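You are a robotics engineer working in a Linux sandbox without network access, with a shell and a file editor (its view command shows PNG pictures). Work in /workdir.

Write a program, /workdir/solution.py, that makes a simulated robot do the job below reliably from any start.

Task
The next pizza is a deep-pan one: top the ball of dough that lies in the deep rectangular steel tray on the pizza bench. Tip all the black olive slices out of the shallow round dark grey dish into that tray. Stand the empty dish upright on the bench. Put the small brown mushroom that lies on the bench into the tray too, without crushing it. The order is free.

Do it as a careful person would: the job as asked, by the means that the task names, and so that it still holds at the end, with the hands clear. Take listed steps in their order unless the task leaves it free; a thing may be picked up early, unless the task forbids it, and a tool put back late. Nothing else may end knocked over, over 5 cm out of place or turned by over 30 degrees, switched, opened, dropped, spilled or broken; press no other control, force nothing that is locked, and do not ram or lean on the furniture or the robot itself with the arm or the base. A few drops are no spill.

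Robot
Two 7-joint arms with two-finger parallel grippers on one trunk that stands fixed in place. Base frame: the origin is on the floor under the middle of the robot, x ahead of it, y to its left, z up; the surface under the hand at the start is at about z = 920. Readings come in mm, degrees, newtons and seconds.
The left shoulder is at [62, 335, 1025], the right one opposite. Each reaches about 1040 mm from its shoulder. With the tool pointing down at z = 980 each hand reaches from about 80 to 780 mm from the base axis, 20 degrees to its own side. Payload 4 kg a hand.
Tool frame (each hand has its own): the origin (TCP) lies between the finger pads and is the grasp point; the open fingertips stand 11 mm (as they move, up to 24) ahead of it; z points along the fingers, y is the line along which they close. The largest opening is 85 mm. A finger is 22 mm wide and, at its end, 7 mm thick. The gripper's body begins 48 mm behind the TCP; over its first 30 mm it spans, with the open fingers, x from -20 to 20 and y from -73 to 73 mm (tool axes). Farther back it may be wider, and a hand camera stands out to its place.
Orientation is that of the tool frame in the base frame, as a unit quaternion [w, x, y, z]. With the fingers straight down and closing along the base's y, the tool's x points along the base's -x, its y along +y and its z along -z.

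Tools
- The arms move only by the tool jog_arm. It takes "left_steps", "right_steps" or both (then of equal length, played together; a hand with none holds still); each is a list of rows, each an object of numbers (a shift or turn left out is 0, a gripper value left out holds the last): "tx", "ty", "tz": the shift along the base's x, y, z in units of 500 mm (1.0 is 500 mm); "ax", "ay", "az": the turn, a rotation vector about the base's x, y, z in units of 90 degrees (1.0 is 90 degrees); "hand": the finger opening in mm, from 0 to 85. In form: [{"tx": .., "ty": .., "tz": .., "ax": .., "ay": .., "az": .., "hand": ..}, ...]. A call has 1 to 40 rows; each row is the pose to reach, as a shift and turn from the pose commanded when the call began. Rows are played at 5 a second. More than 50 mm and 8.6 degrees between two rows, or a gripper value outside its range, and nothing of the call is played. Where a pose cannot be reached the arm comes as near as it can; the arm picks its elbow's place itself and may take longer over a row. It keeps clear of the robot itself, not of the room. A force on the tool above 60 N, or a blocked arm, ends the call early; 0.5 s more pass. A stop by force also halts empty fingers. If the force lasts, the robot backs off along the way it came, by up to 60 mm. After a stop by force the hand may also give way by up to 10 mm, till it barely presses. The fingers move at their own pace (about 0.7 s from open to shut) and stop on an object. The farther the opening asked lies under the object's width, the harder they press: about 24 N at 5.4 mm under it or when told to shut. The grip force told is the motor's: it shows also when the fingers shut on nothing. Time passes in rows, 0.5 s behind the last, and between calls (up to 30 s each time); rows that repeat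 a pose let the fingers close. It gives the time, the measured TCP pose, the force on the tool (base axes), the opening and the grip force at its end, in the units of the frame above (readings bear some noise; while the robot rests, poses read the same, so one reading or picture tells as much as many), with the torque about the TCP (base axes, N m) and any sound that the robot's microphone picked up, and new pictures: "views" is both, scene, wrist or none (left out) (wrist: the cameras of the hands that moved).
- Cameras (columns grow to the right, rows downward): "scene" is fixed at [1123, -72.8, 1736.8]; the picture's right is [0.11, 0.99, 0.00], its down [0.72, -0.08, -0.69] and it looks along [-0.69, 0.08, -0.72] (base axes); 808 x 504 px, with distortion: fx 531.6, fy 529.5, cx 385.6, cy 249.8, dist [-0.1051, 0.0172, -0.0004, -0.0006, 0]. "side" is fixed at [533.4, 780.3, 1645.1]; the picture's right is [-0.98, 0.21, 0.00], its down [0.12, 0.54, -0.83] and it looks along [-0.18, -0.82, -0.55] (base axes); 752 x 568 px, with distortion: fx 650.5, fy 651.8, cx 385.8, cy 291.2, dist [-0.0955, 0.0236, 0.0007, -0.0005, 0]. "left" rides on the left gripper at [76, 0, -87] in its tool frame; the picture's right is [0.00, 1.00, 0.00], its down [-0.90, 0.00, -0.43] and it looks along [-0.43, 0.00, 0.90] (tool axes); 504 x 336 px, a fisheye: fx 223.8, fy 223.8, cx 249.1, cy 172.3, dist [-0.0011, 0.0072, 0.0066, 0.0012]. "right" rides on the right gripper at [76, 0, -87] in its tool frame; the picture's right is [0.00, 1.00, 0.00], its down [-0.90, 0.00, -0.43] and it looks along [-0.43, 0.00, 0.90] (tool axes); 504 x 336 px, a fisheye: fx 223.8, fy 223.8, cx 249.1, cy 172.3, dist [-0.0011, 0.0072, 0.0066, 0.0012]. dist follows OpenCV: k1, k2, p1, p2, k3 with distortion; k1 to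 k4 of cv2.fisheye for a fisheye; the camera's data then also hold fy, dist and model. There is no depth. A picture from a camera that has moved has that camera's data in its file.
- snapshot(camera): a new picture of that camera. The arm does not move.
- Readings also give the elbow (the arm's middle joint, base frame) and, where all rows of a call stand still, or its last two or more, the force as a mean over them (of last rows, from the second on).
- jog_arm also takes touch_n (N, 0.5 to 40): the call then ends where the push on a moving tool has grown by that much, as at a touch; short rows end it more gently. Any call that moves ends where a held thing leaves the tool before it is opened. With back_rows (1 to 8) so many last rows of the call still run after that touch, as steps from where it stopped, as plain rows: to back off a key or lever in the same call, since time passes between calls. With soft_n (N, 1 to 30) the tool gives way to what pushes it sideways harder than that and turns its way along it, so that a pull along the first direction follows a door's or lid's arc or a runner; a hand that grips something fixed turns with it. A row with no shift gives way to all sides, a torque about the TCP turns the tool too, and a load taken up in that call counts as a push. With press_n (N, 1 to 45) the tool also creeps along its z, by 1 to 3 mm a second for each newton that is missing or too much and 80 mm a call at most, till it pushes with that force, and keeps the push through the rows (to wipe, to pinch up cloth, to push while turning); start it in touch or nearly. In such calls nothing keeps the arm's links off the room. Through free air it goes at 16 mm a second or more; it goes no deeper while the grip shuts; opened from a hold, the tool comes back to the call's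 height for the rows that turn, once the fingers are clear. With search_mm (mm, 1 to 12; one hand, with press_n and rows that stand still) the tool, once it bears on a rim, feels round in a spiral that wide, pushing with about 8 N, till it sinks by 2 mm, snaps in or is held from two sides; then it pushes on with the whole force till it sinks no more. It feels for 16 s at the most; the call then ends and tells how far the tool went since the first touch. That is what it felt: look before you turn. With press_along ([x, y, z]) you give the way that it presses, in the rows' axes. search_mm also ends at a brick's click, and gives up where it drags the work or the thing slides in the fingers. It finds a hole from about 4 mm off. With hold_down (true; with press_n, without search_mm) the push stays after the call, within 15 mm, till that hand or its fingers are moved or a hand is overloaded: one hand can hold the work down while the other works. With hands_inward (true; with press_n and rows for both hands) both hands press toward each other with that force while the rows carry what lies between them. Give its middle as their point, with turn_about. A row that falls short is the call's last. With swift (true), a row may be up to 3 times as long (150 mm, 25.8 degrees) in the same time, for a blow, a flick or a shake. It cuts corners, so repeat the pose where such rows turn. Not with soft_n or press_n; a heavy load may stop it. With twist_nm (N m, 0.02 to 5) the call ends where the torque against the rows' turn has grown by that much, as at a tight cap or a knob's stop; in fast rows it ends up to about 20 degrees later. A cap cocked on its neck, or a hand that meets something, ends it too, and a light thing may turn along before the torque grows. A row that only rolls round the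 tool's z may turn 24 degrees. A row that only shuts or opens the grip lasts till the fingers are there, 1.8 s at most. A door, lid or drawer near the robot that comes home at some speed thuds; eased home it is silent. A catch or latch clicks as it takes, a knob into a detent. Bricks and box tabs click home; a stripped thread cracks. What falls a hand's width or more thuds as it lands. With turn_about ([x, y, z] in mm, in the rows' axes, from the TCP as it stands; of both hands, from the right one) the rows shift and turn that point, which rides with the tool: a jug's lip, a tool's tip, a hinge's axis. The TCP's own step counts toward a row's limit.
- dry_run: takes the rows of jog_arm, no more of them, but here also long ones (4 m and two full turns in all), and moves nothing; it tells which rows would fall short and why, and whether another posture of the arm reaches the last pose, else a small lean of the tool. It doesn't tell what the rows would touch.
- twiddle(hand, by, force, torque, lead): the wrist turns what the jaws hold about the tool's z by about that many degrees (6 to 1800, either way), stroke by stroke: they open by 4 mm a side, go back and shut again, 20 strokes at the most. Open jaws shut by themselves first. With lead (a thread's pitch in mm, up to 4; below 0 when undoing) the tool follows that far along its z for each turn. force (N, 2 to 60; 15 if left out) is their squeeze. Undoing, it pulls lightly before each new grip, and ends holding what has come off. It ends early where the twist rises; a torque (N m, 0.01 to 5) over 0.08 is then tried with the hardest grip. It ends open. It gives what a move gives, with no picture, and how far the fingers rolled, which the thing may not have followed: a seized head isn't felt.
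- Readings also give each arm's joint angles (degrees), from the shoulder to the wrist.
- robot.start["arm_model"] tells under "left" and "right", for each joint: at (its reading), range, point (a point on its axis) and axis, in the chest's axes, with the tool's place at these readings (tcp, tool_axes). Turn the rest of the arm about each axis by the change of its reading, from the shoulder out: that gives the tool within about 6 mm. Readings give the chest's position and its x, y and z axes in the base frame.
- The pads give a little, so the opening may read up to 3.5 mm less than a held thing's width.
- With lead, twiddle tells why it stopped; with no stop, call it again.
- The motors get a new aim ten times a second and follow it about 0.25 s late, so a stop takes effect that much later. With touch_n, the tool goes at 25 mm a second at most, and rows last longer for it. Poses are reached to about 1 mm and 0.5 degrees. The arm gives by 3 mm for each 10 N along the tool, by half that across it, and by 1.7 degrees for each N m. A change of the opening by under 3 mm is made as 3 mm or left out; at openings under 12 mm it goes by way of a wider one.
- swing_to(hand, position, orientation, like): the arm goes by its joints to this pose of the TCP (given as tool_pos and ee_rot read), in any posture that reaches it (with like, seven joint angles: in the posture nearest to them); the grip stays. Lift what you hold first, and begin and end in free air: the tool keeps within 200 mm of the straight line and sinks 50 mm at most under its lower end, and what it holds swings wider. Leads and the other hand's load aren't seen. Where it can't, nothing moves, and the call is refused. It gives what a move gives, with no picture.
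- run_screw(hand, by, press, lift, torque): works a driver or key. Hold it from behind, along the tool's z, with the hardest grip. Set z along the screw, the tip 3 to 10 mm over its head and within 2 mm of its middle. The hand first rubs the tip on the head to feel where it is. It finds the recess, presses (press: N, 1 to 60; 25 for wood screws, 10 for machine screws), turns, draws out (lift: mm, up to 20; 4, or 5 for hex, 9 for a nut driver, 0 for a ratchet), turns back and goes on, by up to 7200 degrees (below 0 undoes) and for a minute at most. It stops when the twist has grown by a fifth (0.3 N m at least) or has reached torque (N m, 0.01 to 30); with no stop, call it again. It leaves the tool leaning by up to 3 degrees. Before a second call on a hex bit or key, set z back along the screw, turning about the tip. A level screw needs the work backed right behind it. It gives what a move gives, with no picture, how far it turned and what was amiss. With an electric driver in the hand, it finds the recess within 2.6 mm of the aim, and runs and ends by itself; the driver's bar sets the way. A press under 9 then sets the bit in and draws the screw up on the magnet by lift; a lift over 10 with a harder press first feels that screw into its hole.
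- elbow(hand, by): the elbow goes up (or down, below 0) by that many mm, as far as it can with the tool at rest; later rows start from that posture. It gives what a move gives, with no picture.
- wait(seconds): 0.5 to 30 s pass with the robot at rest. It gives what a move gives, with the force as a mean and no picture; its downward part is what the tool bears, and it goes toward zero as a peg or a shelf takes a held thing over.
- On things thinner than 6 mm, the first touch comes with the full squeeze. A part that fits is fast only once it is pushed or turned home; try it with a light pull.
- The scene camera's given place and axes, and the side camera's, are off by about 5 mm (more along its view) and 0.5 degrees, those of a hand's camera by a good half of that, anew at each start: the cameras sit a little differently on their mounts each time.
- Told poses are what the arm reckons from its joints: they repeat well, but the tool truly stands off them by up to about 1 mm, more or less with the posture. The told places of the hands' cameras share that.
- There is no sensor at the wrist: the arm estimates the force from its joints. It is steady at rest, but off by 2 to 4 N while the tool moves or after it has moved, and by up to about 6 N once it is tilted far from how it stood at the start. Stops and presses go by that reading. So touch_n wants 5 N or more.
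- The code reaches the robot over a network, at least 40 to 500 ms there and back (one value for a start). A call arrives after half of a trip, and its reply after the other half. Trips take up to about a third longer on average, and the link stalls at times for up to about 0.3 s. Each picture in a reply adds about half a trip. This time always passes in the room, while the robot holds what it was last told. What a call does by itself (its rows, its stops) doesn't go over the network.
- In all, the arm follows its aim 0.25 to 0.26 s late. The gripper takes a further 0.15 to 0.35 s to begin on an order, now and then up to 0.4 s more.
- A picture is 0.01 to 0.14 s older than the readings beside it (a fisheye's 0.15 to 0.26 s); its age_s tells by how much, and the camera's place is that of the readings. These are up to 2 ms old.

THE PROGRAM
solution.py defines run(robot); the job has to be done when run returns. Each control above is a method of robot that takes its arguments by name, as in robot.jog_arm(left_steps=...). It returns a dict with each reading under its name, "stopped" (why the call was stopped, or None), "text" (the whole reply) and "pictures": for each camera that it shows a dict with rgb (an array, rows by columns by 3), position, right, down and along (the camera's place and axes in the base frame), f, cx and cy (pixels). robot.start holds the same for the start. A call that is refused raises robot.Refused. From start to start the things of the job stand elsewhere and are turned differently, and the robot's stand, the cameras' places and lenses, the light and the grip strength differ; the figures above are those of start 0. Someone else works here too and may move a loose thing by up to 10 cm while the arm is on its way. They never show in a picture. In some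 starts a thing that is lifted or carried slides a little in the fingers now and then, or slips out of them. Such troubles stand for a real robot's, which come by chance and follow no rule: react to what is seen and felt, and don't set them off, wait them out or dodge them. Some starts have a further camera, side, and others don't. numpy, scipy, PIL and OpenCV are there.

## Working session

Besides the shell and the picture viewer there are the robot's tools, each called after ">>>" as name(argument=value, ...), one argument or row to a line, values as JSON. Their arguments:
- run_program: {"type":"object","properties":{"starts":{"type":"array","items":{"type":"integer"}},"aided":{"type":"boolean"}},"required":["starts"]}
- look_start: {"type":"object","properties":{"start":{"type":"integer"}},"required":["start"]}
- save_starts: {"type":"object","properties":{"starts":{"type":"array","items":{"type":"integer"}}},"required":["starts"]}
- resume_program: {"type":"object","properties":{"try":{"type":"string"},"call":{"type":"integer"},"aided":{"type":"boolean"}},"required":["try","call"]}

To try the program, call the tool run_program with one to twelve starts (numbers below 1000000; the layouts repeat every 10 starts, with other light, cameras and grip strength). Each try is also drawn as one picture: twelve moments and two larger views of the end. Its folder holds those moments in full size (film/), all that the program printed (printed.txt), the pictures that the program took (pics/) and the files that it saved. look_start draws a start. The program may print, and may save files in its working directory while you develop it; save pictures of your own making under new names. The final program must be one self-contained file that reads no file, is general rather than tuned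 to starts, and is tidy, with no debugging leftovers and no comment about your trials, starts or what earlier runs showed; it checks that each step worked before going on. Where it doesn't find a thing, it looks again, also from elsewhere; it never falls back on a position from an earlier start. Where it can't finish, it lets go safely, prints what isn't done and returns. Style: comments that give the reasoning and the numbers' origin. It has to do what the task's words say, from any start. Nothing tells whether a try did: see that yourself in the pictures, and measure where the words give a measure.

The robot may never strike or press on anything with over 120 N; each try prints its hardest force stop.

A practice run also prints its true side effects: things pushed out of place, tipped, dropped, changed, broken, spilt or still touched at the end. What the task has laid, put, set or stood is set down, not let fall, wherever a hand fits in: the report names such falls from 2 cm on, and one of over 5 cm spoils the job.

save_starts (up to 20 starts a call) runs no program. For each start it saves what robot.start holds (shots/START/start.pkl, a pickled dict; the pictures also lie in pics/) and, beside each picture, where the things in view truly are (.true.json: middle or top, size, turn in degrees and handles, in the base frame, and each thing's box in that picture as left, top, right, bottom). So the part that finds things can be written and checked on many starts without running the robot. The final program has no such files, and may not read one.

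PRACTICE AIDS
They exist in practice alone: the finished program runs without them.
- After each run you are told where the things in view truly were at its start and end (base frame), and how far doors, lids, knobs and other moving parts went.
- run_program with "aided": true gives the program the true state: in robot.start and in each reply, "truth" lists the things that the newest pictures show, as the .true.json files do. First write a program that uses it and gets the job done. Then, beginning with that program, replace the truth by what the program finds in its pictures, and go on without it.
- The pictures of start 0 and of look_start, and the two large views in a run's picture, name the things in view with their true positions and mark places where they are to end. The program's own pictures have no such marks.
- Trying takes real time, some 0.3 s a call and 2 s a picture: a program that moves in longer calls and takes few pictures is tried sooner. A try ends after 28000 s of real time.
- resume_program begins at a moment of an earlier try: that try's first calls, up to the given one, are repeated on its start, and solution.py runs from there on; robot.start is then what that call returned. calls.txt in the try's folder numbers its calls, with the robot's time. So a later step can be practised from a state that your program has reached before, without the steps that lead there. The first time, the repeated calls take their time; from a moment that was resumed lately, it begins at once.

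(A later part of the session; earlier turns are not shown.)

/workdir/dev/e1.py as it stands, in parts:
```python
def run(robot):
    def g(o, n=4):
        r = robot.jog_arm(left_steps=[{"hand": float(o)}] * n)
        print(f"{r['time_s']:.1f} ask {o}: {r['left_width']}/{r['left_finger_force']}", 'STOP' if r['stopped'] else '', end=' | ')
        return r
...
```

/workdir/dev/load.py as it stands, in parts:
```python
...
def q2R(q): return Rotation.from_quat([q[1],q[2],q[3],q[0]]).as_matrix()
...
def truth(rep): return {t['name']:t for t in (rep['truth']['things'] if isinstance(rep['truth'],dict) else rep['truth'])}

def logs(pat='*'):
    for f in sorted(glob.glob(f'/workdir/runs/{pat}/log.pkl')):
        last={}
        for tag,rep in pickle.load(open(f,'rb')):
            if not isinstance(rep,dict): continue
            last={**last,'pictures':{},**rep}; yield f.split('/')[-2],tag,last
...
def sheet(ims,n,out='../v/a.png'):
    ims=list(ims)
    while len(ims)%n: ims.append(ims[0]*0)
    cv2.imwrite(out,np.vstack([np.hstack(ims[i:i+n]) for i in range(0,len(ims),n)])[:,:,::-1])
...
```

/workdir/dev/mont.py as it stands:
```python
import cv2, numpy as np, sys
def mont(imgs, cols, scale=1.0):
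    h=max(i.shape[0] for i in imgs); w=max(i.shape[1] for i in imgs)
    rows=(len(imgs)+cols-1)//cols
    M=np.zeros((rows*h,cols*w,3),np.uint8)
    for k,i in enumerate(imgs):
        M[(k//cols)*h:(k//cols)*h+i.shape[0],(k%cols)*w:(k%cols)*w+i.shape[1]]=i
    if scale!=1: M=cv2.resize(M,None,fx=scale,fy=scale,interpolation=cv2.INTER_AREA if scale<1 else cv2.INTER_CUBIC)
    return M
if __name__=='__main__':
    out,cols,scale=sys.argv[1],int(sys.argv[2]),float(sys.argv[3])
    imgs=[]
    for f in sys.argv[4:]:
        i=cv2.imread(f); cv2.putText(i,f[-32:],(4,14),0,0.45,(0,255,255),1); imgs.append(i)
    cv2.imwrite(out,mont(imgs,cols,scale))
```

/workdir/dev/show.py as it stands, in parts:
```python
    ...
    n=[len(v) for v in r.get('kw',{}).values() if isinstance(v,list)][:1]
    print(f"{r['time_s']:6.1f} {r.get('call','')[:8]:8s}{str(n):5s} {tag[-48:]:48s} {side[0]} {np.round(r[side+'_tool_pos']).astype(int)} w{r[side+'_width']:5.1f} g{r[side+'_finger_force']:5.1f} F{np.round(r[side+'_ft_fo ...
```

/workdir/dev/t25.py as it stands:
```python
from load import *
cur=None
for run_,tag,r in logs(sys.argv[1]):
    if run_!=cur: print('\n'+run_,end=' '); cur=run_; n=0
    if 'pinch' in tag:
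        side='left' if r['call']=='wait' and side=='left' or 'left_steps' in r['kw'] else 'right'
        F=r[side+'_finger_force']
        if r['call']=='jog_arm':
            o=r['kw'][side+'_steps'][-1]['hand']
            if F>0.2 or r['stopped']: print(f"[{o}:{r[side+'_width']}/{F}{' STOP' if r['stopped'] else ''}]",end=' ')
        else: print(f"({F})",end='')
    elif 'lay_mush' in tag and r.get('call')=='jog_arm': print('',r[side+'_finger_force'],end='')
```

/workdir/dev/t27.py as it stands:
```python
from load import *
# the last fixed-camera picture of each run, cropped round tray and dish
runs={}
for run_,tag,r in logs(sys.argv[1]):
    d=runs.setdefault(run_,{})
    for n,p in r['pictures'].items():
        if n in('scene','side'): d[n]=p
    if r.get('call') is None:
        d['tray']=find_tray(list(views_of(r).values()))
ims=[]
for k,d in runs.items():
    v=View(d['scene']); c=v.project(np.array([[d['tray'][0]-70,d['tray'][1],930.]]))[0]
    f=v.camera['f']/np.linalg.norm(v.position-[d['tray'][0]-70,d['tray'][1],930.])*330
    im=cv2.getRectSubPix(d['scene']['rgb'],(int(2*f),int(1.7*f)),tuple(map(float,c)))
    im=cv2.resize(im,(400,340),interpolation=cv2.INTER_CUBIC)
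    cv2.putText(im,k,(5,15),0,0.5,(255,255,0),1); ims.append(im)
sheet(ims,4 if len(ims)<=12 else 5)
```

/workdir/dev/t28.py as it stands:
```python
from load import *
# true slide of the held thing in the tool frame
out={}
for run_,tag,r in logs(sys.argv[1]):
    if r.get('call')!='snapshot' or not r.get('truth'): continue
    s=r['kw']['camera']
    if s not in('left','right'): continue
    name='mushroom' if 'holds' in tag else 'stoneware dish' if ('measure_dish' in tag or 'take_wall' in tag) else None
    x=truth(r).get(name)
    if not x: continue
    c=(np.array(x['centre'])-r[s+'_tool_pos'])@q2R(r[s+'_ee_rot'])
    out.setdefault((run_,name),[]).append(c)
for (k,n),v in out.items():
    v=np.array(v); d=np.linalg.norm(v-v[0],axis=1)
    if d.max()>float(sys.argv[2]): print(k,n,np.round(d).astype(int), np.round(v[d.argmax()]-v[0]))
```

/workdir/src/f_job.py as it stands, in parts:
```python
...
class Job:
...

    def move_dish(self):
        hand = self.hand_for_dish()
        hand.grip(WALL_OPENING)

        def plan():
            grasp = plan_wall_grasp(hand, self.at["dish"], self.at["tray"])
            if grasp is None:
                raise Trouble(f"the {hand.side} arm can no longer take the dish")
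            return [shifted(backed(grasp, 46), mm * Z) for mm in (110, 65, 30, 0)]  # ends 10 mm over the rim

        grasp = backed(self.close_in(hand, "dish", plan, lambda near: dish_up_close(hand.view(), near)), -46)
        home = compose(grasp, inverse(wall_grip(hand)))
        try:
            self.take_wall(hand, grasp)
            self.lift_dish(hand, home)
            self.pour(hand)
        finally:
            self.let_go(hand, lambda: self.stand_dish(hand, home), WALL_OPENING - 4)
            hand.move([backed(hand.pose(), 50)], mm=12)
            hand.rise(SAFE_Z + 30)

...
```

>>> run_program(
  starts=[30,31,32,33,34,35,36,37,38,39],
  aided=true,
)

```text
start 30: the program ran to its end; ended at 191 s after 121 calls; force stops 0; side effects: none; picture: runs/030_start30/film.png
truly, at the start (base frame, mm): stoneware dish middle [376.0, -92.0, 943.0], turned 98.0 degrees; dough tray middle [660.0, -30.0, 970.0], turned 90.0 degrees; pizza bench top [677.0, -360.0, 920.0], turned 90.0 degrees; mushroom middle [316.0, 215.0, 942.0], turned -165.0 degrees
truly, at the end (base frame, mm): stoneware dish middle [375.0, -94.0, 943.0], turned 91.0 degrees; dough tray middle [660.0, -30.0, 970.0], turned 90.0 degrees; pizza bench top [677.0, -360.0, 920.0], turned 90.0 degrees; mushroom middle [608.0, 30.0, 946.0], turned -68.0 degrees; sauce ladle middle [365.0, 460.0, 950.0], turned 98.0 degrees; serving spoon middle [455.0, 450.0, 931.0], turned 93.0 degrees; kitchen scale tare button middle [549.0, 420.0, 939.0], slid to -0.0 (shut 0.0, open 2.0); baking paper middle [565.0, -403.0, 924.0], its own corners [[732.0, -565.0, 971.0], [733.0, -246.0, 970.0], [388.0, -228.0, 920.0], [388.0, -576.0, 921.0]], 100% lying open; pizza middle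 [568.0, -398.0, 923.0]; pepper strip middle [591.0, -514.0, 929.0]; kitchen scale middle [635.0, 475.0, 929.0], turned -90.0 degrees
truly, parts that move: kitchen scale tare button slides from 0 (shut) to 2 (open) mm: -0 at the start, -0 to -0 on the way, -0 at the end; top bench unit drawer slides from 0 (shut) to 475 (open) mm: 0 at the start, 0 to 0 on the way, 0 at the end
Done: finding the tray with the dough
Done: putting the mushroom into the tray
Done: emptying the dish into the tray and standing it back
Done: taking the left hand away
Done: taking the right hand away

start 31: the program ran to its end; ended at 195 s after 128 calls; force stops 0; side effects: none; picture: runs/030_start31/film.png
truly, at the start (base frame, mm): stoneware dish middle [350.0, -113.0, 943.0], turned 90.0 degrees; dough tray middle [610.0, -30.0, 970.0], turned 90.0 degrees; pizza bench top [627.0, -360.0, 920.0], turned 90.0 degrees; mushroom middle [337.0, 120.0, 942.0], turned 158.0 degrees; dough ball middle [640.0, -30.0, 944.0]
truly, at the end (base frame, mm): stoneware dish middle [350.0, -112.0, 943.0], turned 90.0 degrees; dough tray middle [610.0, -30.0, 970.0], turned 90.0 degrees; pizza bench top [627.0, -360.0, 920.0], turned 90.0 degrees; mushroom middle [587.0, 40.0, 946.0], turned -153.0 degrees; sauce ladle middle [315.0, 460.0, 950.0], turned 98.0 degrees; serving spoon middle [405.0, 450.0, 931.0], turned 93.0 degrees; kitchen scale tare button middle [499.0, 420.0, 939.0], slid to -0.0 (shut 0.0, open 2.0); baking paper middle [515.0, -403.0, 924.0], its own corners [[682.0, -565.0, 971.0], [683.0, -247.0, 970.0], [338.0, -228.0, 920.0], [338.0, -576.0, 921.0]], 100% lying open; pizza middle [518.0, -398.0, 923.0]; pepper strip middle [541.0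, -515.0, 929.0]; kitchen scale middle [585.0, 475.0, 929.0], turned -90.0 degrees
truly, parts that move: kitchen scale tare button slides from 0 (shut) to 2 (open) mm: -0 at the start, -0 to -0 on the way, -0 at the end; top bench unit drawer slides from 0 (shut) to 475 (open) mm: 0 at the start, 0 to 0 on the way, 0 at the end
Done: finding the tray with the dough
Done: putting the mushroom into the tray
Done: emptying the dish into the tray and standing it back
Done: taking the left hand away
Done: taking the right hand away

start 32: the program ran to its end; ended at 141 s after 121 calls; force stops 0; side effects: none; picture: runs/030_start32/film.png
truly, at the start (base frame, mm): stoneware dish middle [450.0, -63.0, 943.0], turned 90.0 degrees; dough tray middle [710.0, 20.0, 970.0], turned 90.0 degrees; pizza bench top [727.0, -310.0, 920.0], turned 90.0 degrees; mushroom middle [639.0, 264.0, 942.0], turned -174.0 degrees
truly, at the end (base frame, mm): stoneware dish middle [447.0, -58.0, 943.0], turned 92.0 degrees; dough tray middle [710.0, 20.0, 970.0], turned 90.0 degrees; pizza bench top [727.0, -310.0, 920.0], turned 90.0 degrees; mushroom middle [661.0, 79.0, 946.0], turned 110.0 degrees; sauce ladle middle [415.0, 510.0, 950.0], turned 98.0 degrees; serving spoon middle [505.0, 500.0, 931.0], turned 93.0 degrees; kitchen scale tare button middle [599.0, 470.0, 939.0], slid to -0.0 (shut 0.0, open 2.0); baking paper middle [615.0, -353.0, 924.0], its own corners [[782.0, -515.0, 971.0], [783.0, -197.0, 970.0], [438.0, -178.0, 920.0], [438.0, -526.0, 921.0]], 100% lying open; pizza middle [618.0, -348.0, 923.0]; pepper strip middle [641.0, -465.0, 929.0]
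truly, parts that move: kitchen scale tare button slides from 0 (shut) to 2 (open) mm: -0 at the start, -0 to -0 on the way, -0 at the end; top bench unit drawer slides from 0 (shut) to 475 (open) mm: 0 at the start, 0 to 0 on the way, 0 at the end
Done: finding the tray with the dough
Done: putting the mushroom into the tray
Done: emptying the dish into the tray and standing it back
Done: taking the left hand away
Done: taking the right hand away

start 33: the program ran to its end; ended at 169 s after 123 calls; force stops 0; side effects: none; picture: runs/030_start33/film.png
truly, at the start (base frame, mm): stoneware dish middle [400.0, -63.0, 943.0], turned 90.0 degrees; dough tray middle [660.0, 20.0, 970.0], turned 90.0 degrees; pizza bench top [677.0, -310.0, 920.0], turned 90.0 degrees; mushroom middle [479.0, 99.0, 942.0], turned -42.0 degrees
truly, at the end (base frame, mm): stoneware dish middle [400.0, -64.0, 943.0], turned 90.0 degrees; dough tray middle [660.0, 20.0, 970.0], turned 90.0 degrees; pizza bench top [677.0, -310.0, 920.0], turned 90.0 degrees; mushroom middle [624.0, 66.0, 943.0], turned 102.0 degrees; sauce ladle middle [365.0, 510.0, 950.0], turned 98.0 degrees; serving spoon middle [455.0, 500.0, 931.0], turned 93.0 degrees; kitchen scale tare button middle [549.0, 470.0, 939.0], slid to -0.0 (shut 0.0, open 2.0); baking paper middle [565.0, -353.0, 924.0], its own corners [[732.0, -515.0, 971.0], [733.0, -197.0, 970.0], [388.0, -178.0, 920.0], [388.0, -526.0, 921.0]], 100% lying open; pizza middle [568.0, -348.0, 923.0]; pepper strip middle [591.0, -465.0, 929.0]; kitchen scale middle [635.0, 525.0, 929.0], turned -90.0 degrees
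truly, parts that move: kitchen scale tare button slides from 0 (shut) to 2 (open) mm: -0 at the start, -0 to -0 on the way, -0 at the end; top bench unit drawer slides from 0 (shut) to 475 (open) mm: 0 at the start, 0 to 0 on the way, 0 at the end
Done: finding the tray with the dough
Done: putting the mushroom into the tray
Done: emptying the dish into the tray and standing it back
Done: taking the left hand away
Done: taking the right hand away

start 34: the program ran to its end; ended at 183 s after 126 calls; force stops 0; side effects: none; picture: runs/030_start34/film.png
truly, at the start (base frame, mm): stoneware dish middle [395.0, -13.0, 943.0], turned -2.0 degrees; dough tray middle [660.0, 20.0, 970.0], turned 90.0 degrees; pizza bench top [677.0, -310.0, 920.0], turned 90.0 degrees; mushroom middle [587.0, 264.0, 942.0], turned 2.0 degrees; baking paper middle [565.0, -353.0, 924.0], its own corners [[732.0, -515.0, 971.0], [733.0, -197.0, 970.0], [388.0, -178.0, 920.0], [388.0, -526.0, 921.0]], 100% lying open; pizza middle [568.0, -348.0, 923.0]; pepper strip middle [591.0, -465.0, 929.0]; top bench unit drawer middle [528.0, -290.0, 744.0], slid to 0.0 (shut 0.0, open 475.0)
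truly, at the end (base frame, mm): stoneware dish middle [397.0, -21.0, 943.0], turned -7.0 degrees; dough tray middle [660.0, 20.0, 970.0], turned 90.0 degrees; pizza bench top [677.0, -310.0, 920.0], turned 90.0 degrees; mushroom middle [609.0, 80.0, 946.0], turned -75.0 degrees; sauce ladle middle [365.0, 510.0, 950.0], turned 98.0 degrees; serving spoon middle [455.0, 500.0, 931.0], turned 93.0 degrees; kitchen scale tare button middle [549.0, 470.0, 939.0], slid to -0.0 (shut 0.0, open 2.0); baking paper middle [565.0, -353.0, 924.0], its own corners [[732.0, -515.0, 971.0], [733.0, -197.0, 970.0], [388.0, -178.0, 920.0], [388.0, -526.0, 921.0]], 100% lying open; pizza middle [568.0, -348.0, 923.0]; pepper strip middle [591.0, -465.0, 929.0]; kitchen scale middle [635.0, 525.0, 929.0], turned -90.0 degrees
truly, parts that move: top bench unit drawer slides from 0 (shut) to 475 (open) mm: 0 at the start, 0 to 0 on the way, 0 at the end; kitchen scale tare button slides from 0 (shut) to 2 (open) mm: -0 at the start, -0 to -0 on the way, -0 at the end
Done: finding the tray with the dough
Done: putting the mushroom into the tray
Done: emptying the dish into the tray and standing it back
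Done: taking the left hand away
Done: taking the right hand away

start 35: the program ran to its end; ended at 148 s after 133 calls; force stops 0; side effects: none; picture: runs/030_start35/film.png
truly, at the start (base frame, mm): stoneware dish middle [400.0, -63.0, 943.0], turned 90.0 degrees; dough tray middle [660.0, 20.0, 970.0], turned 90.0 degrees; pizza bench top [677.0, -310.0, 920.0], turned 90.0 degrees; mushroom middle [481.0, 229.0, 942.0], turned 111.0 degrees
truly, at the end (base frame, mm): stoneware dish middle [398.0, -64.0, 943.0], turned 89.0 degrees; dough tray middle [661.0, 20.0, 970.0], turned 90.0 degrees; pizza bench top [677.0, -310.0, 920.0], turned 90.0 degrees; mushroom middle [612.0, 80.0, 946.0], turned -179.0 degrees; sauce ladle middle [365.0, 510.0, 950.0], turned 98.0 degrees; serving spoon middle [455.0, 500.0, 931.0], turned 93.0 degrees; kitchen scale tare button middle [549.0, 470.0, 939.0], slid to -0.0 (shut 0.0, open 2.0); baking paper middle [565.0, -353.0, 924.0], its own corners [[732.0, -515.0, 971.0], [733.0, -197.0, 970.0], [388.0, -178.0, 920.0], [388.0, -526.0, 921.0]], 100% lying open; pizza middle [568.0, -348.0, 923.0]; pepper strip middle [591.0, -465.0, 929.0]; kitchen scale middle [635.0, 525.0, 929.0], turned -90.0 degrees
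truly, parts that move: kitchen scale tare button slides from 0 (shut) to 2 (open) mm: -0 at the start, -0 to -0 on the way, -0 at the end; top bench unit drawer slides from 0 (shut) to 475 (open) mm: 0 at the start, 0 to 0 on the way, 0 at the end
Done: finding the tray with the dough
Done: putting the mushroom into the tray
Done: emptying the dish into the tray and standing it back
Done: taking the left hand away
Done: taking the right hand away

start 36: the program ran to its end; ended at 145 s after 125 calls; force stops 0; side effects: none; picture: runs/030_start36/film.png
truly, at the start (base frame, mm): stoneware dish middle [350.0, -63.0, 943.0], turned 90.0 degrees; dough tray middle [610.0, 20.0, 970.0], turned 90.0 degrees; pizza bench top [627.0, -310.0, 920.0], turned 90.0 degrees; mushroom middle [420.0, 89.0, 942.0], turned -61.0 degrees; pizza middle [518.0, -348.0, 923.0]
truly, at the end (base frame, mm): stoneware dish middle [352.0, -64.0, 943.0], turned 89.0 degrees; dough tray middle [610.0, 20.0, 970.0], turned 90.0 degrees; pizza bench top [627.0, -310.0, 920.0], turned 90.0 degrees; mushroom middle [574.0, 81.0, 944.0], turned 23.0 degrees; sauce ladle middle [315.0, 510.0, 950.0], turned 98.0 degrees; kitchen scale tare button middle [499.0, 470.0, 939.0], slid to -0.0 (shut 0.0, open 2.0); baking paper middle [515.0, -353.0, 924.0], its own corners [[682.0, -515.0, 971.0], [683.0, -197.0, 970.0], [338.0, -178.0, 920.0], [338.0, -526.0, 921.0]], 100% lying open; pizza middle [518.0, -348.0, 923.0]; serving spoon middle [405.0, 500.0, 931.0], turned 93.0 degrees; pepper strip middle [541.0, -465.0, 929.0]; kitchen scale middle [585.0, 525.0, 929.0], turned -90.0 degrees
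truly, parts that move: kitchen scale tare button slides from 0 (shut) to 2 (open) mm: -0 at the start, -0 to -0 on the way, -0 at the end; top bench unit drawer slides from 0 (shut) to 475 (open) mm: 0 at the start, 0 to 0 on the way, 0 at the end
Done: finding the tray with the dough
Done: putting the mushroom into the tray
Done: emptying the dish into the tray and standing it back
Done: taking the left hand away
Done: taking the right hand away

start 37: the program ran to its end; ended at 150 s after 134 calls; force stops 0; side effects: none; picture: runs/030_start37/film.png
truly, at the start (base frame, mm): stoneware dish middle [354.0, 25.0, 943.0], turned -173.0 degrees; dough tray middle [610.0, 20.0, 970.0], turned 90.0 degrees; pizza bench top [627.0, -310.0, 920.0], turned 90.0 degrees; mushroom middle [278.0, 220.0, 942.0], turned 56.0 degrees; baking paper middle [515.0, -353.0, 924.0], its own corners [[682.0, -515.0, 971.0], [683.0, -197.0, 970.0], [338.0, -178.0, 920.0], [338.0, -526.0, 921.0]], 100% lying open; pizza middle [518.0, -348.0, 923.0]; pepper strip middle [541.0, -465.0, 929.0]; top bench unit drawer middle [478.0, -290.0, 744.0], slid to 0.0 (shut 0.0, open 475.0)
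truly, at the end (base frame, mm): stoneware dish middle [357.0, 29.0, 943.0], turned -169.0 degrees; dough tray middle [610.0, 20.0, 970.0], turned 90.0 degrees; pizza bench top [627.0, -310.0, 920.0], turned 90.0 degrees; mushroom middle [587.0, -57.0, 946.0], turned -112.0 degrees; sauce ladle middle [315.0, 510.0, 950.0], turned 98.0 degrees; kitchen scale tare button middle [499.0, 470.0, 939.0], slid to -0.0 (shut 0.0, open 2.0); baking paper middle [515.0, -353.0, 924.0], its own corners [[682.0, -515.0, 971.0], [683.0, -197.0, 970.0], [338.0, -178.0, 920.0], [338.0, -526.0, 921.0]], 100% lying open; pizza middle [518.0, -348.0, 923.0]; serving spoon middle [405.0, 500.0, 931.0], turned 93.0 degrees; pepper strip middle [541.0, -465.0, 929.0]; kitchen scale middle [585.0, 525.0, 929.0], turned -90.0 degrees
truly, parts that move: top bench unit drawer slides from 0 (shut) to 475 (open) mm: 0 at the start, 0 to 0 on the way, 0 at the end; kitchen scale tare button slides from 0 (shut) to 2 (open) mm: -0 at the start, -0 to -0 on the way, -0 at the end
Done: finding the tray with the dough
Done: putting the mushroom into the tray
Done: emptying the dish into the tray and standing it back
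Done: taking the left hand away
Done: taking the right hand away

start 38: the program ran to its end; ended at 165 s after 126 calls; force stops 0; side effects: none; picture: runs/030_start38/film.png
truly, at the start (base frame, mm): stoneware dish middle [400.0, -113.0, 943.0], turned 90.0 degrees; dough tray middle [660.0, -30.0, 970.0], turned 90.0 degrees; pizza bench top [677.0, -360.0, 920.0], turned 90.0 degrees; mushroom middle [434.0, 214.0, 942.0], turned -161.0 degrees
truly, at the end (base frame, mm): stoneware dish middle [399.0, -111.0, 943.0], turned 91.0 degrees; dough tray middle [660.0, -30.0, 970.0], turned 90.0 degrees; pizza bench top [677.0, -360.0, 920.0], turned 90.0 degrees; mushroom middle [609.0, 29.0, 946.0], turned -71.0 degrees; sauce ladle middle [365.0, 460.0, 950.0], turned 98.0 degrees; serving spoon middle [455.0, 450.0, 931.0], turned 93.0 degrees; kitchen scale tare button middle [549.0, 420.0, 939.0], slid to -0.0 (shut 0.0, open 2.0); baking paper middle [565.0, -403.0, 924.0], its own corners [[732.0, -565.0, 971.0], [733.0, -247.0, 970.0], [388.0, -228.0, 920.0], [388.0, -576.0, 921.0]], 100% lying open; pizza middle [568.0, -398.0, 923.0]; pepper strip middle [591.0, -515.0, 929.0]; kitchen scale middle [635.0, 475.0, 929.0], turned -90.0 degrees
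truly, parts that move: kitchen scale tare button slides from 0 (shut) to 2 (open) mm: -0 at the start, -0 to -0 on the way, -0 at the end; top bench unit drawer slides from 0 (shut) to 475 (open) mm: 0 at the start, 0 to 0 on the way, 0 at the end
Done: finding the tray with the dough
Done: putting the mushroom into the tray
Done: emptying the dish into the tray and standing it back
Done: taking the left hand away
Done: taking the right hand away

start 39: the program ran to its end; ended at 197 s after 130 calls; force stops 0; side effects: none; picture: runs/030_start39/film.png
truly, at the start (base frame, mm): stoneware dish middle [450.0, -13.0, 943.0], turned 90.0 degrees; dough tray middle [710.0, 70.0, 970.0], turned 90.0 degrees; pizza bench top [727.0, -260.0, 920.0], turned 90.0 degrees; mushroom middle [667.0, 273.0, 942.0], turned -83.0 degrees
truly, at the end (base frame, mm): stoneware dish middle [456.0, -17.0, 943.0], turned 88.0 degrees; dough tray middle [710.0, 70.0, 970.0], turned 90.0 degrees; pizza bench top [727.0, -260.0, 920.0], turned 90.0 degrees; mushroom middle [690.0, 133.0, 943.0], turned 165.0 degrees; sauce ladle middle [415.0, 560.0, 950.0], turned 98.0 degrees; serving spoon middle [505.0, 550.0, 931.0], turned 93.0 degrees; baking paper middle [615.0, -303.0, 924.0], its own corners [[782.0, -465.0, 971.0], [783.0, -147.0, 970.0], [438.0, -128.0, 920.0], [438.0, -476.0, 921.0]], 100% lying open; kitchen scale tare button middle [599.0, 520.0, 939.0], slid to -0.0 (shut 0.0, open 2.0); pizza middle [618.0, -298.0, 923.0]; pepper strip middle [641.0, -415.0, 929.0]
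truly, parts that move: kitchen scale tare button slides from 0 (shut) to 2 (open) mm: -0 at the start, -0 to -0 on the way, -0 at the end; top bench unit drawer slides from 0 (shut) to 475 (open) mm: 0 at the start, 0 to 0 on the way, 0 at the end
Done: finding the tray with the dough
Done: putting the mushroom into the tray
Done: emptying the dish into the tray and standing it back
Done: taking the left hand away
Done: taking the right hand away
```

```bash
cd /workdir/dev; python3 t25.py '030_*' | cut -c1-260; echo; python3 t27.py '030_*'; python3 t28.py '030_*' 4 | head -40
```

```text
030_start30 [48.5:48.7/0.6] (1.0)(1.0)(1.2)(1.0) 0.8 0.4 1.0 0.9 1.1 0.8 0.5
030_start31 [48.5:48.4/0.4] (0.3)(0.2)(0.1)(0.3)[48.0:48.0/0.9] (0.9)(0.9)(0.7)(1.1) 0.1 0.3 0.4 0.6 0.5 0.7 1.2
030_start32 [48.5:48.7/0.5] (0.9)(1.0)(1.7)(0.7) 0.7 0.4 0.7 1.2 0.7 0.7 0.8
030_start33 [48.25:48.4/1.1] (1.2)(1.0)(0.5)(0.7) 0.6 0.7 0.6 0.6 0.4 0.6 0.6
030_start34 [48.75:49.3/0.3] (0.3)(0.2)(0.4)(0.4)[48.5:49.0/1.0] (0.8)(1.1)(0.9)(1.1) 0.8 0.9 0.7 0.4 0.5 0.8 0.1
030_start35 [47.75:47.6/0.6] (0.4)(0.1)(0.7)(0.2)[47.5:47.6/0.3] (0.3)(0.3)(0.4)(0.3)[47.25:47.6/0.7] (0.5)(0.9)(0.7)(1.3) 0.4 0.2 0.2 0.7 0.4 0.7 0.6
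030_start36 [48.5:49.2/0.7] (0.6)(0.4)(0.2)(0.3)[48.25:48.8/1.0] (1.0)(1.0)(1.2)(1.2) 1.3 1.3 1.0 1.5 1.3 1.3 1.2
030_start37 [49.5:49.6/0.3] (0.2)(0.2)(0.7)(0.4)[49.25:49.6/0.3] (0.1)(0.0)(0.3)(0.7)[49.0:49.3/0.4] (0.2)(0.1)(0.6)(0.9)[48.5:48.7/0.8] (1.1)(1.1)(1.1)(1.3) 1.1 1.1 0.5 0.8 0.7 0.5 1.3 0.8
030_start38 [48.5:49.3/0.5] (0.3)(0.4)(0.2)(0.0)[48.25:48.7/0.9] (1.2)(1.1)(0.4)(0.8) 1.2 0.8 1.1 0.6 1.5 1.0 1.2
030_start39 [47.5:47.6/1.1] (0.8)(0.2)(0.2)(0.5)[47.25:47.6/0.6] (0.9)(0.6)(0.9)(0.7) 0.3 1.1 0.6 0.8 0.3 0.4 0.9

030_start30 stoneware dish [ 0  1  1  2  2  6 10  8  8  8] [-10.  -2.   2.]
030_start32 stoneware dish [ 0  1  1  1  1  6 12 12 12 12] [-12.  -2.   3.]
030_start33 stoneware dish [0 1 1 1 2 6 0 2 2 1] [-1. -2. -5.]
030_start35 stoneware dish [ 0  0 38  7  7  7  7 20 21 22] [-2. 22. 31.]
030_start37 stoneware dish [0 1 0 1 1 7 7 6 7 7] [-1. -3. -6.]
030_start38 stoneware dish [ 0 12 18 13  9  7 14 18 19 20] [-8. -4. 18.]
030_start39 stoneware dish [0 2 2 3 3 6 5 4 4 4] [-4. -5. -1.]
```

View /workdir/dev/v/a.png

```text
The path /workdir/dev/v/a.png does not exist. Please provide a valid path.
```

```bash
cd /workdir/dev; cat load.py t27.py t28.py; ls /workdir/v /workdir/dev/v 2>/dev/null
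```

```text
import glob,json,pickle,sys
sys.path.insert(0,'/workdir/dev')
from mont import mont
for f in sorted(glob.glob('/workdir/src/*.py')): exec(compile(open(f).read(),f,'exec'))
def q2R(q): return Rotation.from_quat([q[1],q[2],q[3],q[0]]).as_matrix()
def views_of(rep):
    out={}
    for n,p in rep.get('pictures',{}).items():
        if n in('left','right'): out[n]=View(p,0,(np.array(rep[n+'_tool_pos']),q2R(rep[n+'_ee_rot'])),rep[n+'_width'])
        else: out[n]=View(p)
    return out
def shot(i):
    s=pickle.load(open(f'/workdir/shots/{i}/start.pkl','rb')); t={}
    for f in glob.glob(f'/workdir/shots/{i}/pics/000_*.true.json'):
        for x in json.load(open(f))['things']: t[x['name']]=x
    return s,t
def truth(rep): return {t['name']:t for t in (rep['truth']['things'] if isinstance(rep['truth'],dict) else rep['truth'])}

def logs(pat='*'):
    for f in sorted(glob.glob(f'/workdir/runs/{pat}/log.pkl')):
        last={}
        for tag,rep in pickle.load(open(f,'rb')):
            if not isinstance(rep,dict): continue
            last={**last,'pictures':{},**rep}; yield f.split('/')[-2],tag,last
def oscore(view, dish):
    inside = np.zeros_like(view.free)
    cv2.fillPoly(inside, [view.project(place(dish, circle(DISH_RADIUS - 14)[0])).astype(np.int32)], 1)
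    size = 4 * view.camera["f"] / np.linalg.norm(place(dish, -DISH_HEIGHT * Z) - view.position)  # 4 mm
    down, right = np.gradient(view.grey - ndimage.gaussian_filter(view.grey, size / 2))
    slope = (right + 1j * down) * (inside & view.free)
    field = slope ** 2 / (np.abs(slope) ** 2 + EDGE ** 2)
    e = ndimage.gaussian_filter(np.abs(field), size) - np.abs(ndimage.gaussian_filter(field, size))
    return e,inside
def sheet(ims,n,out='../v/a.png'):
    ims=list(ims)
    while len(ims)%n: ims.append(ims[0]*0)
    cv2.imwrite(out,np.vstack([np.hstack(ims[i:i+n]) for i in range(0,len(ims),n)])[:,:,::-1])
class RH: sign=-1
from load import *
# the last fixed-camera picture of each run, cropped round tray and dish
runs={}
for run_,tag,r in logs(sys.argv[1]):
    d=runs.setdefault(run_,{})
    for n,p in r['pictures'].items():
        if n in('scene','side'): d[n]=p
    if r.get('call') is None:
        d['tray']=find_tray(list(views_of(r).values()))
ims=[]
for k,d in runs.items():
    v=View(d['scene']); c=v.project(np.array([[d['tray'][0]-70,d['tray'][1],930.]]))[0]
    f=v.camera['f']/np.linalg.norm(v.position-[d['tray'][0]-70,d['tray'][1],930.])*330
    im=cv2.getRectSubPix(d['scene']['rgb'],(int(2*f),int(1.7*f)),tuple(map(float,c)))
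    im=cv2.resize(im,(400,340),interpolation=cv2.INTER_CUBIC)
    cv2.putText(im,k,(5,15),0,0.5,(255,255,0),1); ims.append(im)
sheet(ims,4 if len(ims)<=12 else 5)
from load import *
# true slide of the held thing in the tool frame
out={}
for run_,tag,r in logs(sys.argv[1]):
    if r.get('call')!='snapshot' or not r.get('truth'): continue
    s=r['kw']['camera']
    if s not in('left','right'): continue
    name='mushroom' if 'holds' in tag else 'stoneware dish' if ('measure_dish' in tag or 'take_wall' in tag) else None
    x=truth(r).get(name)
    if not x: continue
    c=(np.array(x['centre'])-r[s+'_tool_pos'])@q2R(r[s+'_ee_rot'])
    out.setdefault((run_,name),[]).append(c)
for (k,n),v in out.items():
    v=np.array(v); d=np.linalg.norm(v-v[0],axis=1)
    if d.max()>float(sys.argv[2]): print(k,n,np.round(d).astype(int), np.round(v[d.argmax()]-v[0]))
/workdir/v:
a.png
b.png
fit.txt
s1.png
```

View /workdir/v/a.png

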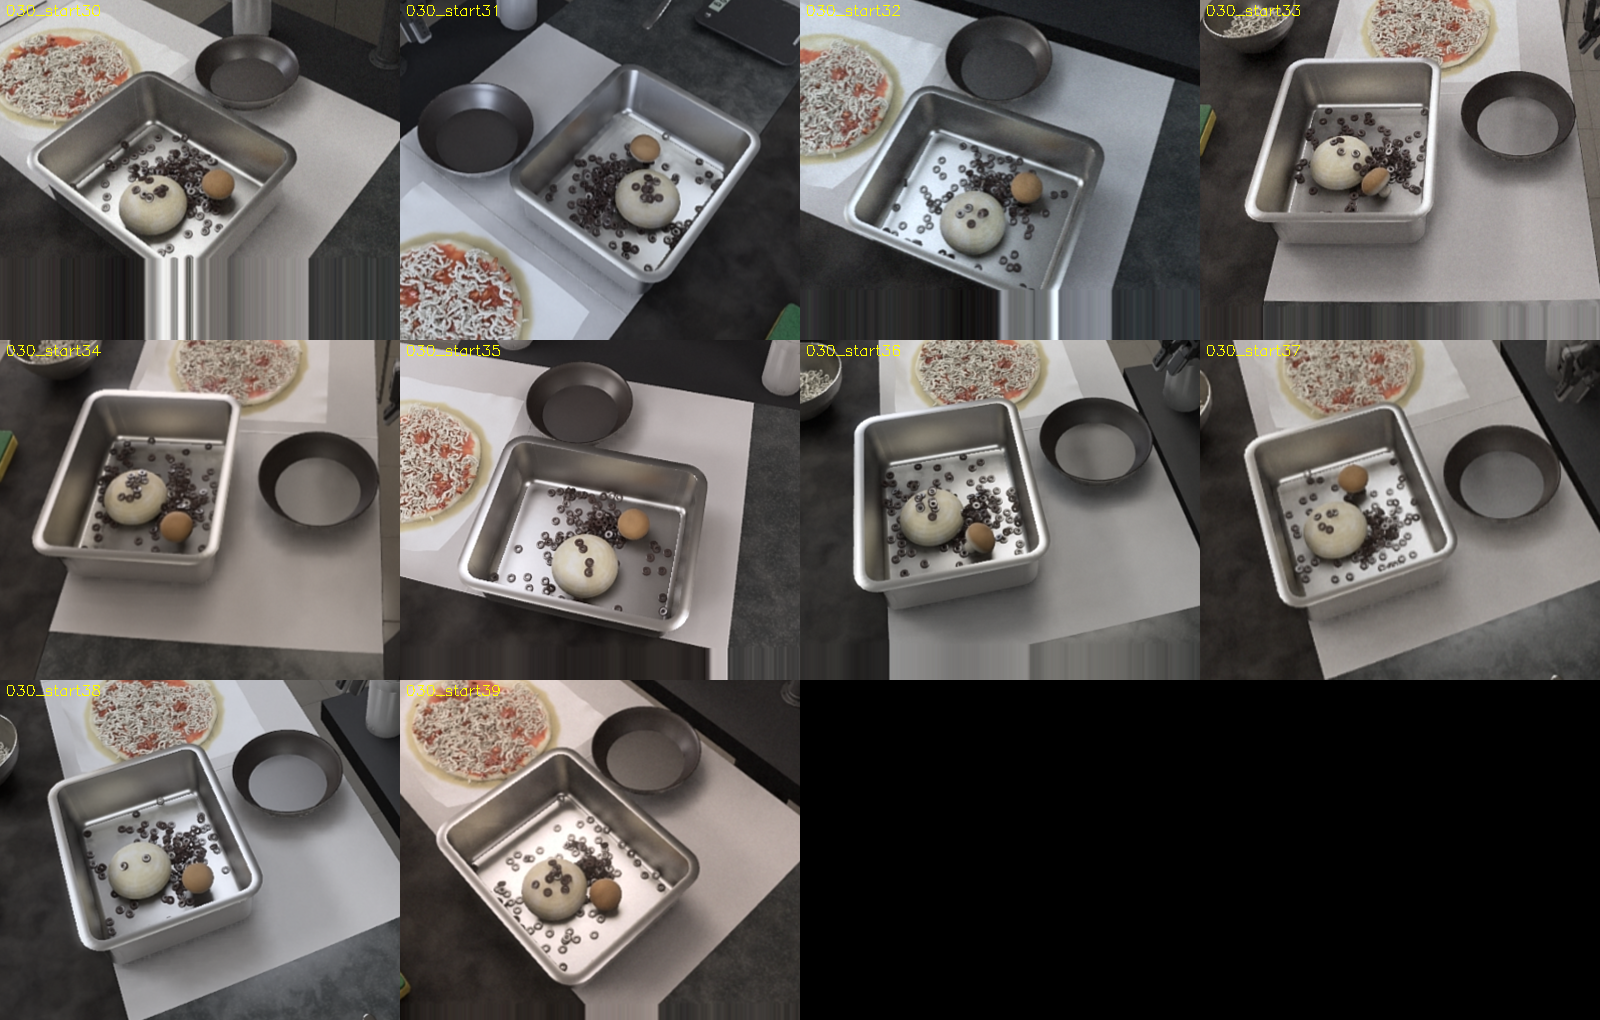

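```bash
cd /workdir/dev; cat show.py; cat > t33.py <<'EOF'
from load import *
ims=[]
for run_,tag,r in logs(sys.argv[1]):
    if 'move_dish' not in tag: continue
    s='right'
    if r.get('call')=='jog_arm' and ('take_wall' in tag or 'lift' in tag or 'pour' in tag or 'stand' in tag):
        print(r['time_s'],tag[10:50],np.round(r[s+'_tool_pos']),r[s+'_width'],r[s+'_finger_force'],np.round(r[s+'_ft_force'],1),np.round(r[s+'_moment'],2),(r['stopped'] or '')[:60], [l for l in r['text'].split('\n') if 'sound' in l or 'heard' in l])
    if r.get('call')=='snapshot' and ('measure_dish' in tag or 'take_wall' in tag):
        x=truth(r).get('stoneware dish')
        c=(np.array(x['centre'])-r[s+'_tool_pos'])@q2R(r[s+'_ee_rot'])
        print('     LOOK',r['time_s'],np.round(c),{k:x[k] for k in x if k not in('box','name','size')})
        im=r['pictures'][s]['rgb'].copy(); cv2.putText(im,f"{r['time_s']:.1f}",(5,15),0,0.5,(255,255,0),1); ims.append(im)
sheet(ims[:9],3)
EOF
python3 t33.py 030_start35
```

```text
from load import *
for run_,tag,r in logs(sys.argv[1]):
    if r.get('call') in('snapshot',) and len(sys.argv)<3: continue
    side='right' if any('right' in str(k) or v=='right' for k,v in r.get('kw',{}).items() if isinstance(v,(str,list))) else 'left'
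    n=[len(v) for v in r.get('kw',{}).values() if isinstance(v,list)][:1]
    print(f"{r['time_s']:6.1f} {r.get('call','')[:8]:8s}{str(n):5s} {tag[-48:]:48s} {side[0]} {np.round(r[side+'_tool_pos']).astype(int)} w{r[side+'_width']:5.1f} g{r[side+'_finger_force']:5.1f} F{np.round(r[side+'_ft_force'],1)} {(r.get('stopped') or '')[:70]}")
88.1 take_wall/move [ 340. -370. 1200.] 85.0 0.0 [0.3 0.6 0.3] [-0.21  0.14 -0.03]  []
90.8 take_wall/grip [ 340. -370. 1200.] 85.0 0.1 [0.1 0.5 0.2] [-0.21  0.11 -0.03]  []
93.3 take_wall/grip [ 340. -370. 1200.] 85.0 0.0 [0.1 0.4 0.4] [-0.18  0.11 -0.03]  []
94.6 take_wall/move [ 340. -370. 1200.] 85.0 0.1 [0.3 0.4 0.2] [-0.17  0.12 -0.02]  []
96.4 take_wall/grip [ 340. -370. 1200.] 85.0 0.0 [0.2 0.4 0.3] [-0.17  0.12 -0.02]  []
     LOOK 96.4 [136. 283. 256.] {'centre': [403.0, -63.0, 943.0], 'yaw': 90.0, 'tilt': 0, 'foot_top_z': [920.0, 966.0]}Traceback (most recent call last):
  File "/workdir/dev/t33.py", line 12, in <module>
    im=r['pictures'][s]['rgb'].copy(); cv2.putText(im,f"{r['time_s']:.1f}",(5,15),0,0.5,(255,255,0),1); ims.append(im)
       ~~~~~~~~~~~~~^^^
KeyError: 'right'
```

View /workdir/v/a.png

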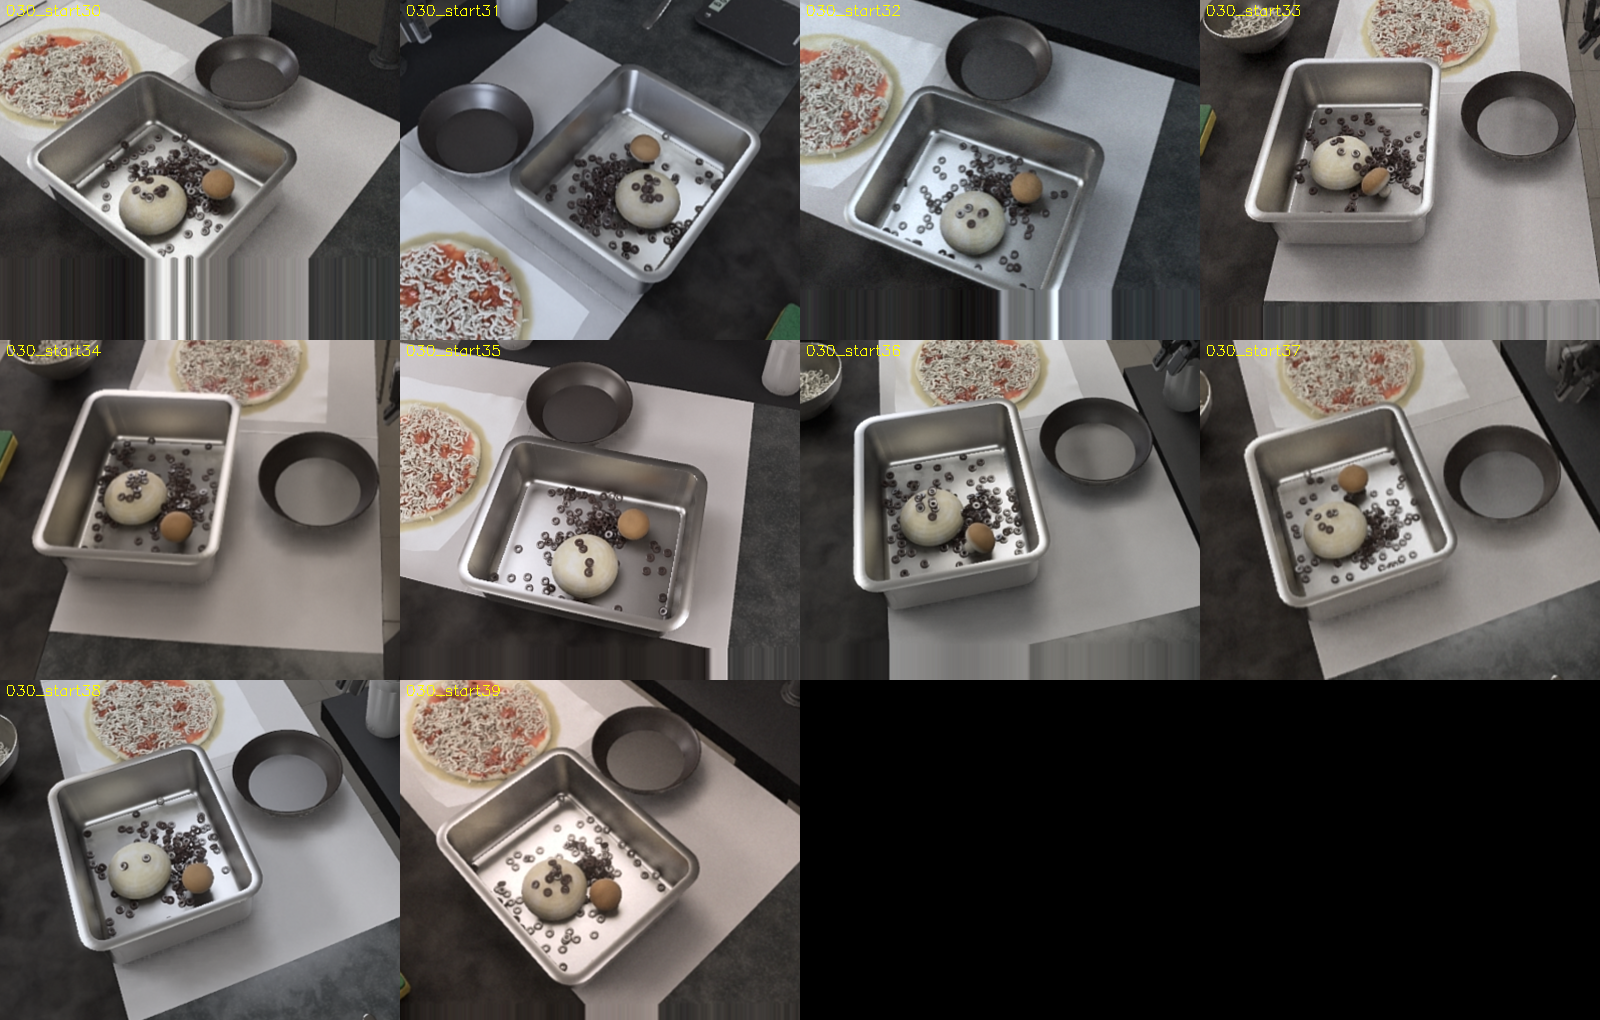

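```bash
cd /workdir/dev; sed -i "s/    s='right'/    s='left' if r['left_finger_force']>r['right_finger_force']+2 or r.get('kw',{}).get('camera')=='left' or 'left_steps' in r.get('kw',{}) else 'right'/" t33.py; python3 t33.py 030_start35
```

```text
88.1 take_wall/move [304. -59. 972.] 26.5 0.0 [0.6 1.4 0.3] [-0.16  0.08  0.17]  []
90.8 take_wall/grip [304. -59. 971.] 3.9 20.2 [-0.1  1.9  0.9] [-0.09  0.34  0.02]  []
93.3 take_wall/grip [304. -60. 972.] 12.9 0.1 [0.4 0.6 0.9] [-0.04  0.01  0.05]  []
94.6 take_wall/move [313. -59. 955.] 12.9 0.0 [0.6 1.  1.6] [-0.09  0.2   0.09]  []
96.4 take_wall/grip [314. -58. 955.] 4.7 21.0 [ 0.9 -0.5  1.6] [0.13 0.42 0.18]  []
     LOOK 96.4 [  5. -73.  54.] {'centre': [403.0, -63.0, 943.0], 'yaw': 90.0, 'tilt': 0, 'foot_top_z': [920.0, 966.0]}
98.3 lift_dish/carry/move [313. -58. 971.] 4.7 21.3 [ 0.2 -0.1 -3.9] [0.18 0.46 0.08]  []
     LOOK 98.3 [  5. -73.  53.] {'centre': [402.0, -63.0, 959.0], 'yaw': 90.0, 'tilt': 1, 'foot_top_z': [935.0, 983.0]}
100.2 lift_dish/carry/move [ 314.  -58. 1086.] 14.4 21.0 [ 1.3  1.3 -2.6] [-0.01  0.11  0.19]  []
     LOOK 100.2 [  2. -51.  84.] {'centre': [400.0, -61.0, 1037.0], 'yaw': 91.0, 'tilt': 20, 'foot_top_z': [979.0, 1094.0]}
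103.5 pour/tip_to/carry/move [ 484.  -51. 1129.] 3.1 18.7 [ 0.8  0.9 -4.1] [0.02 0.57 0.03]  []
     LOOK 103.5 [  3. -76.  59.] {'centre': [573.0, -60.0, 1092.0], 'yaw': 92.0, 'tilt': 16, 'foot_top_z': [1032.0, 1152.0]}
106.5 pour/tip_to/carry/move [ 544.  -56. 1166.] 3.1 18.9 [ 1.5 -0.9 -4.3] [ 0.26  0.61 -0.13]  []
     LOOK 106.5 [  2. -76.  59.] {'centre': [613.0, -67.0, 1101.0], 'yaw': 122.0, 'tilt': 52, 'foot_top_z': [980.0, 1222.0]}
111.9 pour/tip_to/carry/move [ 604.   32. 1191.] 3.1 19.0 [ 2.1  1.5 -2.5] [ 0.61  0.31 -0.37]  []
115.1 pour/tip_to/carry/move [ 618.  107. 1178.] 3.1 19.0 [ 1.8  3.1 -2.5] [ 0.94  0.21 -0.4 ]  []
116.8 pour/carry/move [ 618.  106. 1177.] 3.1 18.7 [ 1.7  2.6 -2.2] [ 1.18  0.3  -0.4 ]  []
     LOOK 116.8 [  2. -77.  57.] {'centre': [673.0, 40.0, 1134.0], 'yaw': -158.0, 'tilt': 129, 'foot_top_z': [1015.0, 1253.0]}
121.6 pour/right_dish/tip_to/carry/move [ 531.  -61. 1186.] 3.1 18.5 [ 1.4 -0.1 -2.8] [ 0.41  0.59 -0.05]  []
123.4 pour/right_dish/tip_to/carry/move [ 483.  -54. 1158.] 3.1 18.9 [ 1.1  1.6 -5.3] [-0.03  0.45  0.07]  []
     LOOK 123.4 [  2. -76.  60.] {'centre': [571.0, -66.0, 1120.0], 'yaw': 91.0, 'tilt': 19, 'foot_top_z': [1055.0, 1185.0]}
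126.5 let_go/<lambda>/stand_dish/carry/move [ 312.  -59. 1088.] 5.1 21.6 [ 1.5  0.2 -2.1] [0.14 0.51 0.16]  []
     LOOK 126.5 [ -1. -71.  72.] {'centre': [409.0, -62.0, 1060.0], 'yaw': 90.0, 'tilt': 2, 'foot_top_z': [1032.0, 1088.0]}
127.8 let_go/<lambda>/stand_dish/carry/move [ 300.  -58. 1037.] 5.1 21.8 [-0.9  1.9 -4.2] [-0.12  0.22  0.08]  []
     LOOK 127.8 [ -1. -70.  73.] {'centre': [397.0, -62.0, 1007.0], 'yaw': 90.0, 'tilt': 3, 'foot_top_z': [979.0, 1035.0]}
128.8 let_go/<lambda>/stand_dish/carry/move [302. -57. 996.] 5.5 21.8 [-0.1  1.3 -2.9] [-0.01  0.48  0.08]  []
     LOOK 128.8 [ -1. -68.  74.] {'centre': [397.0, -65.0, 964.0], 'yaw': 88.0, 'tilt': 4, 'foot_top_z': [931.0, 998.0]}
132.8 let_go/<lambda>/stand_dish/carry/move [300. -57. 968.] 3.5 19.4 [-0.9  0.8 -1.2] [0.15 0.34 0.15] stopped in row 13 (left hand): the force on the tool changed []
```

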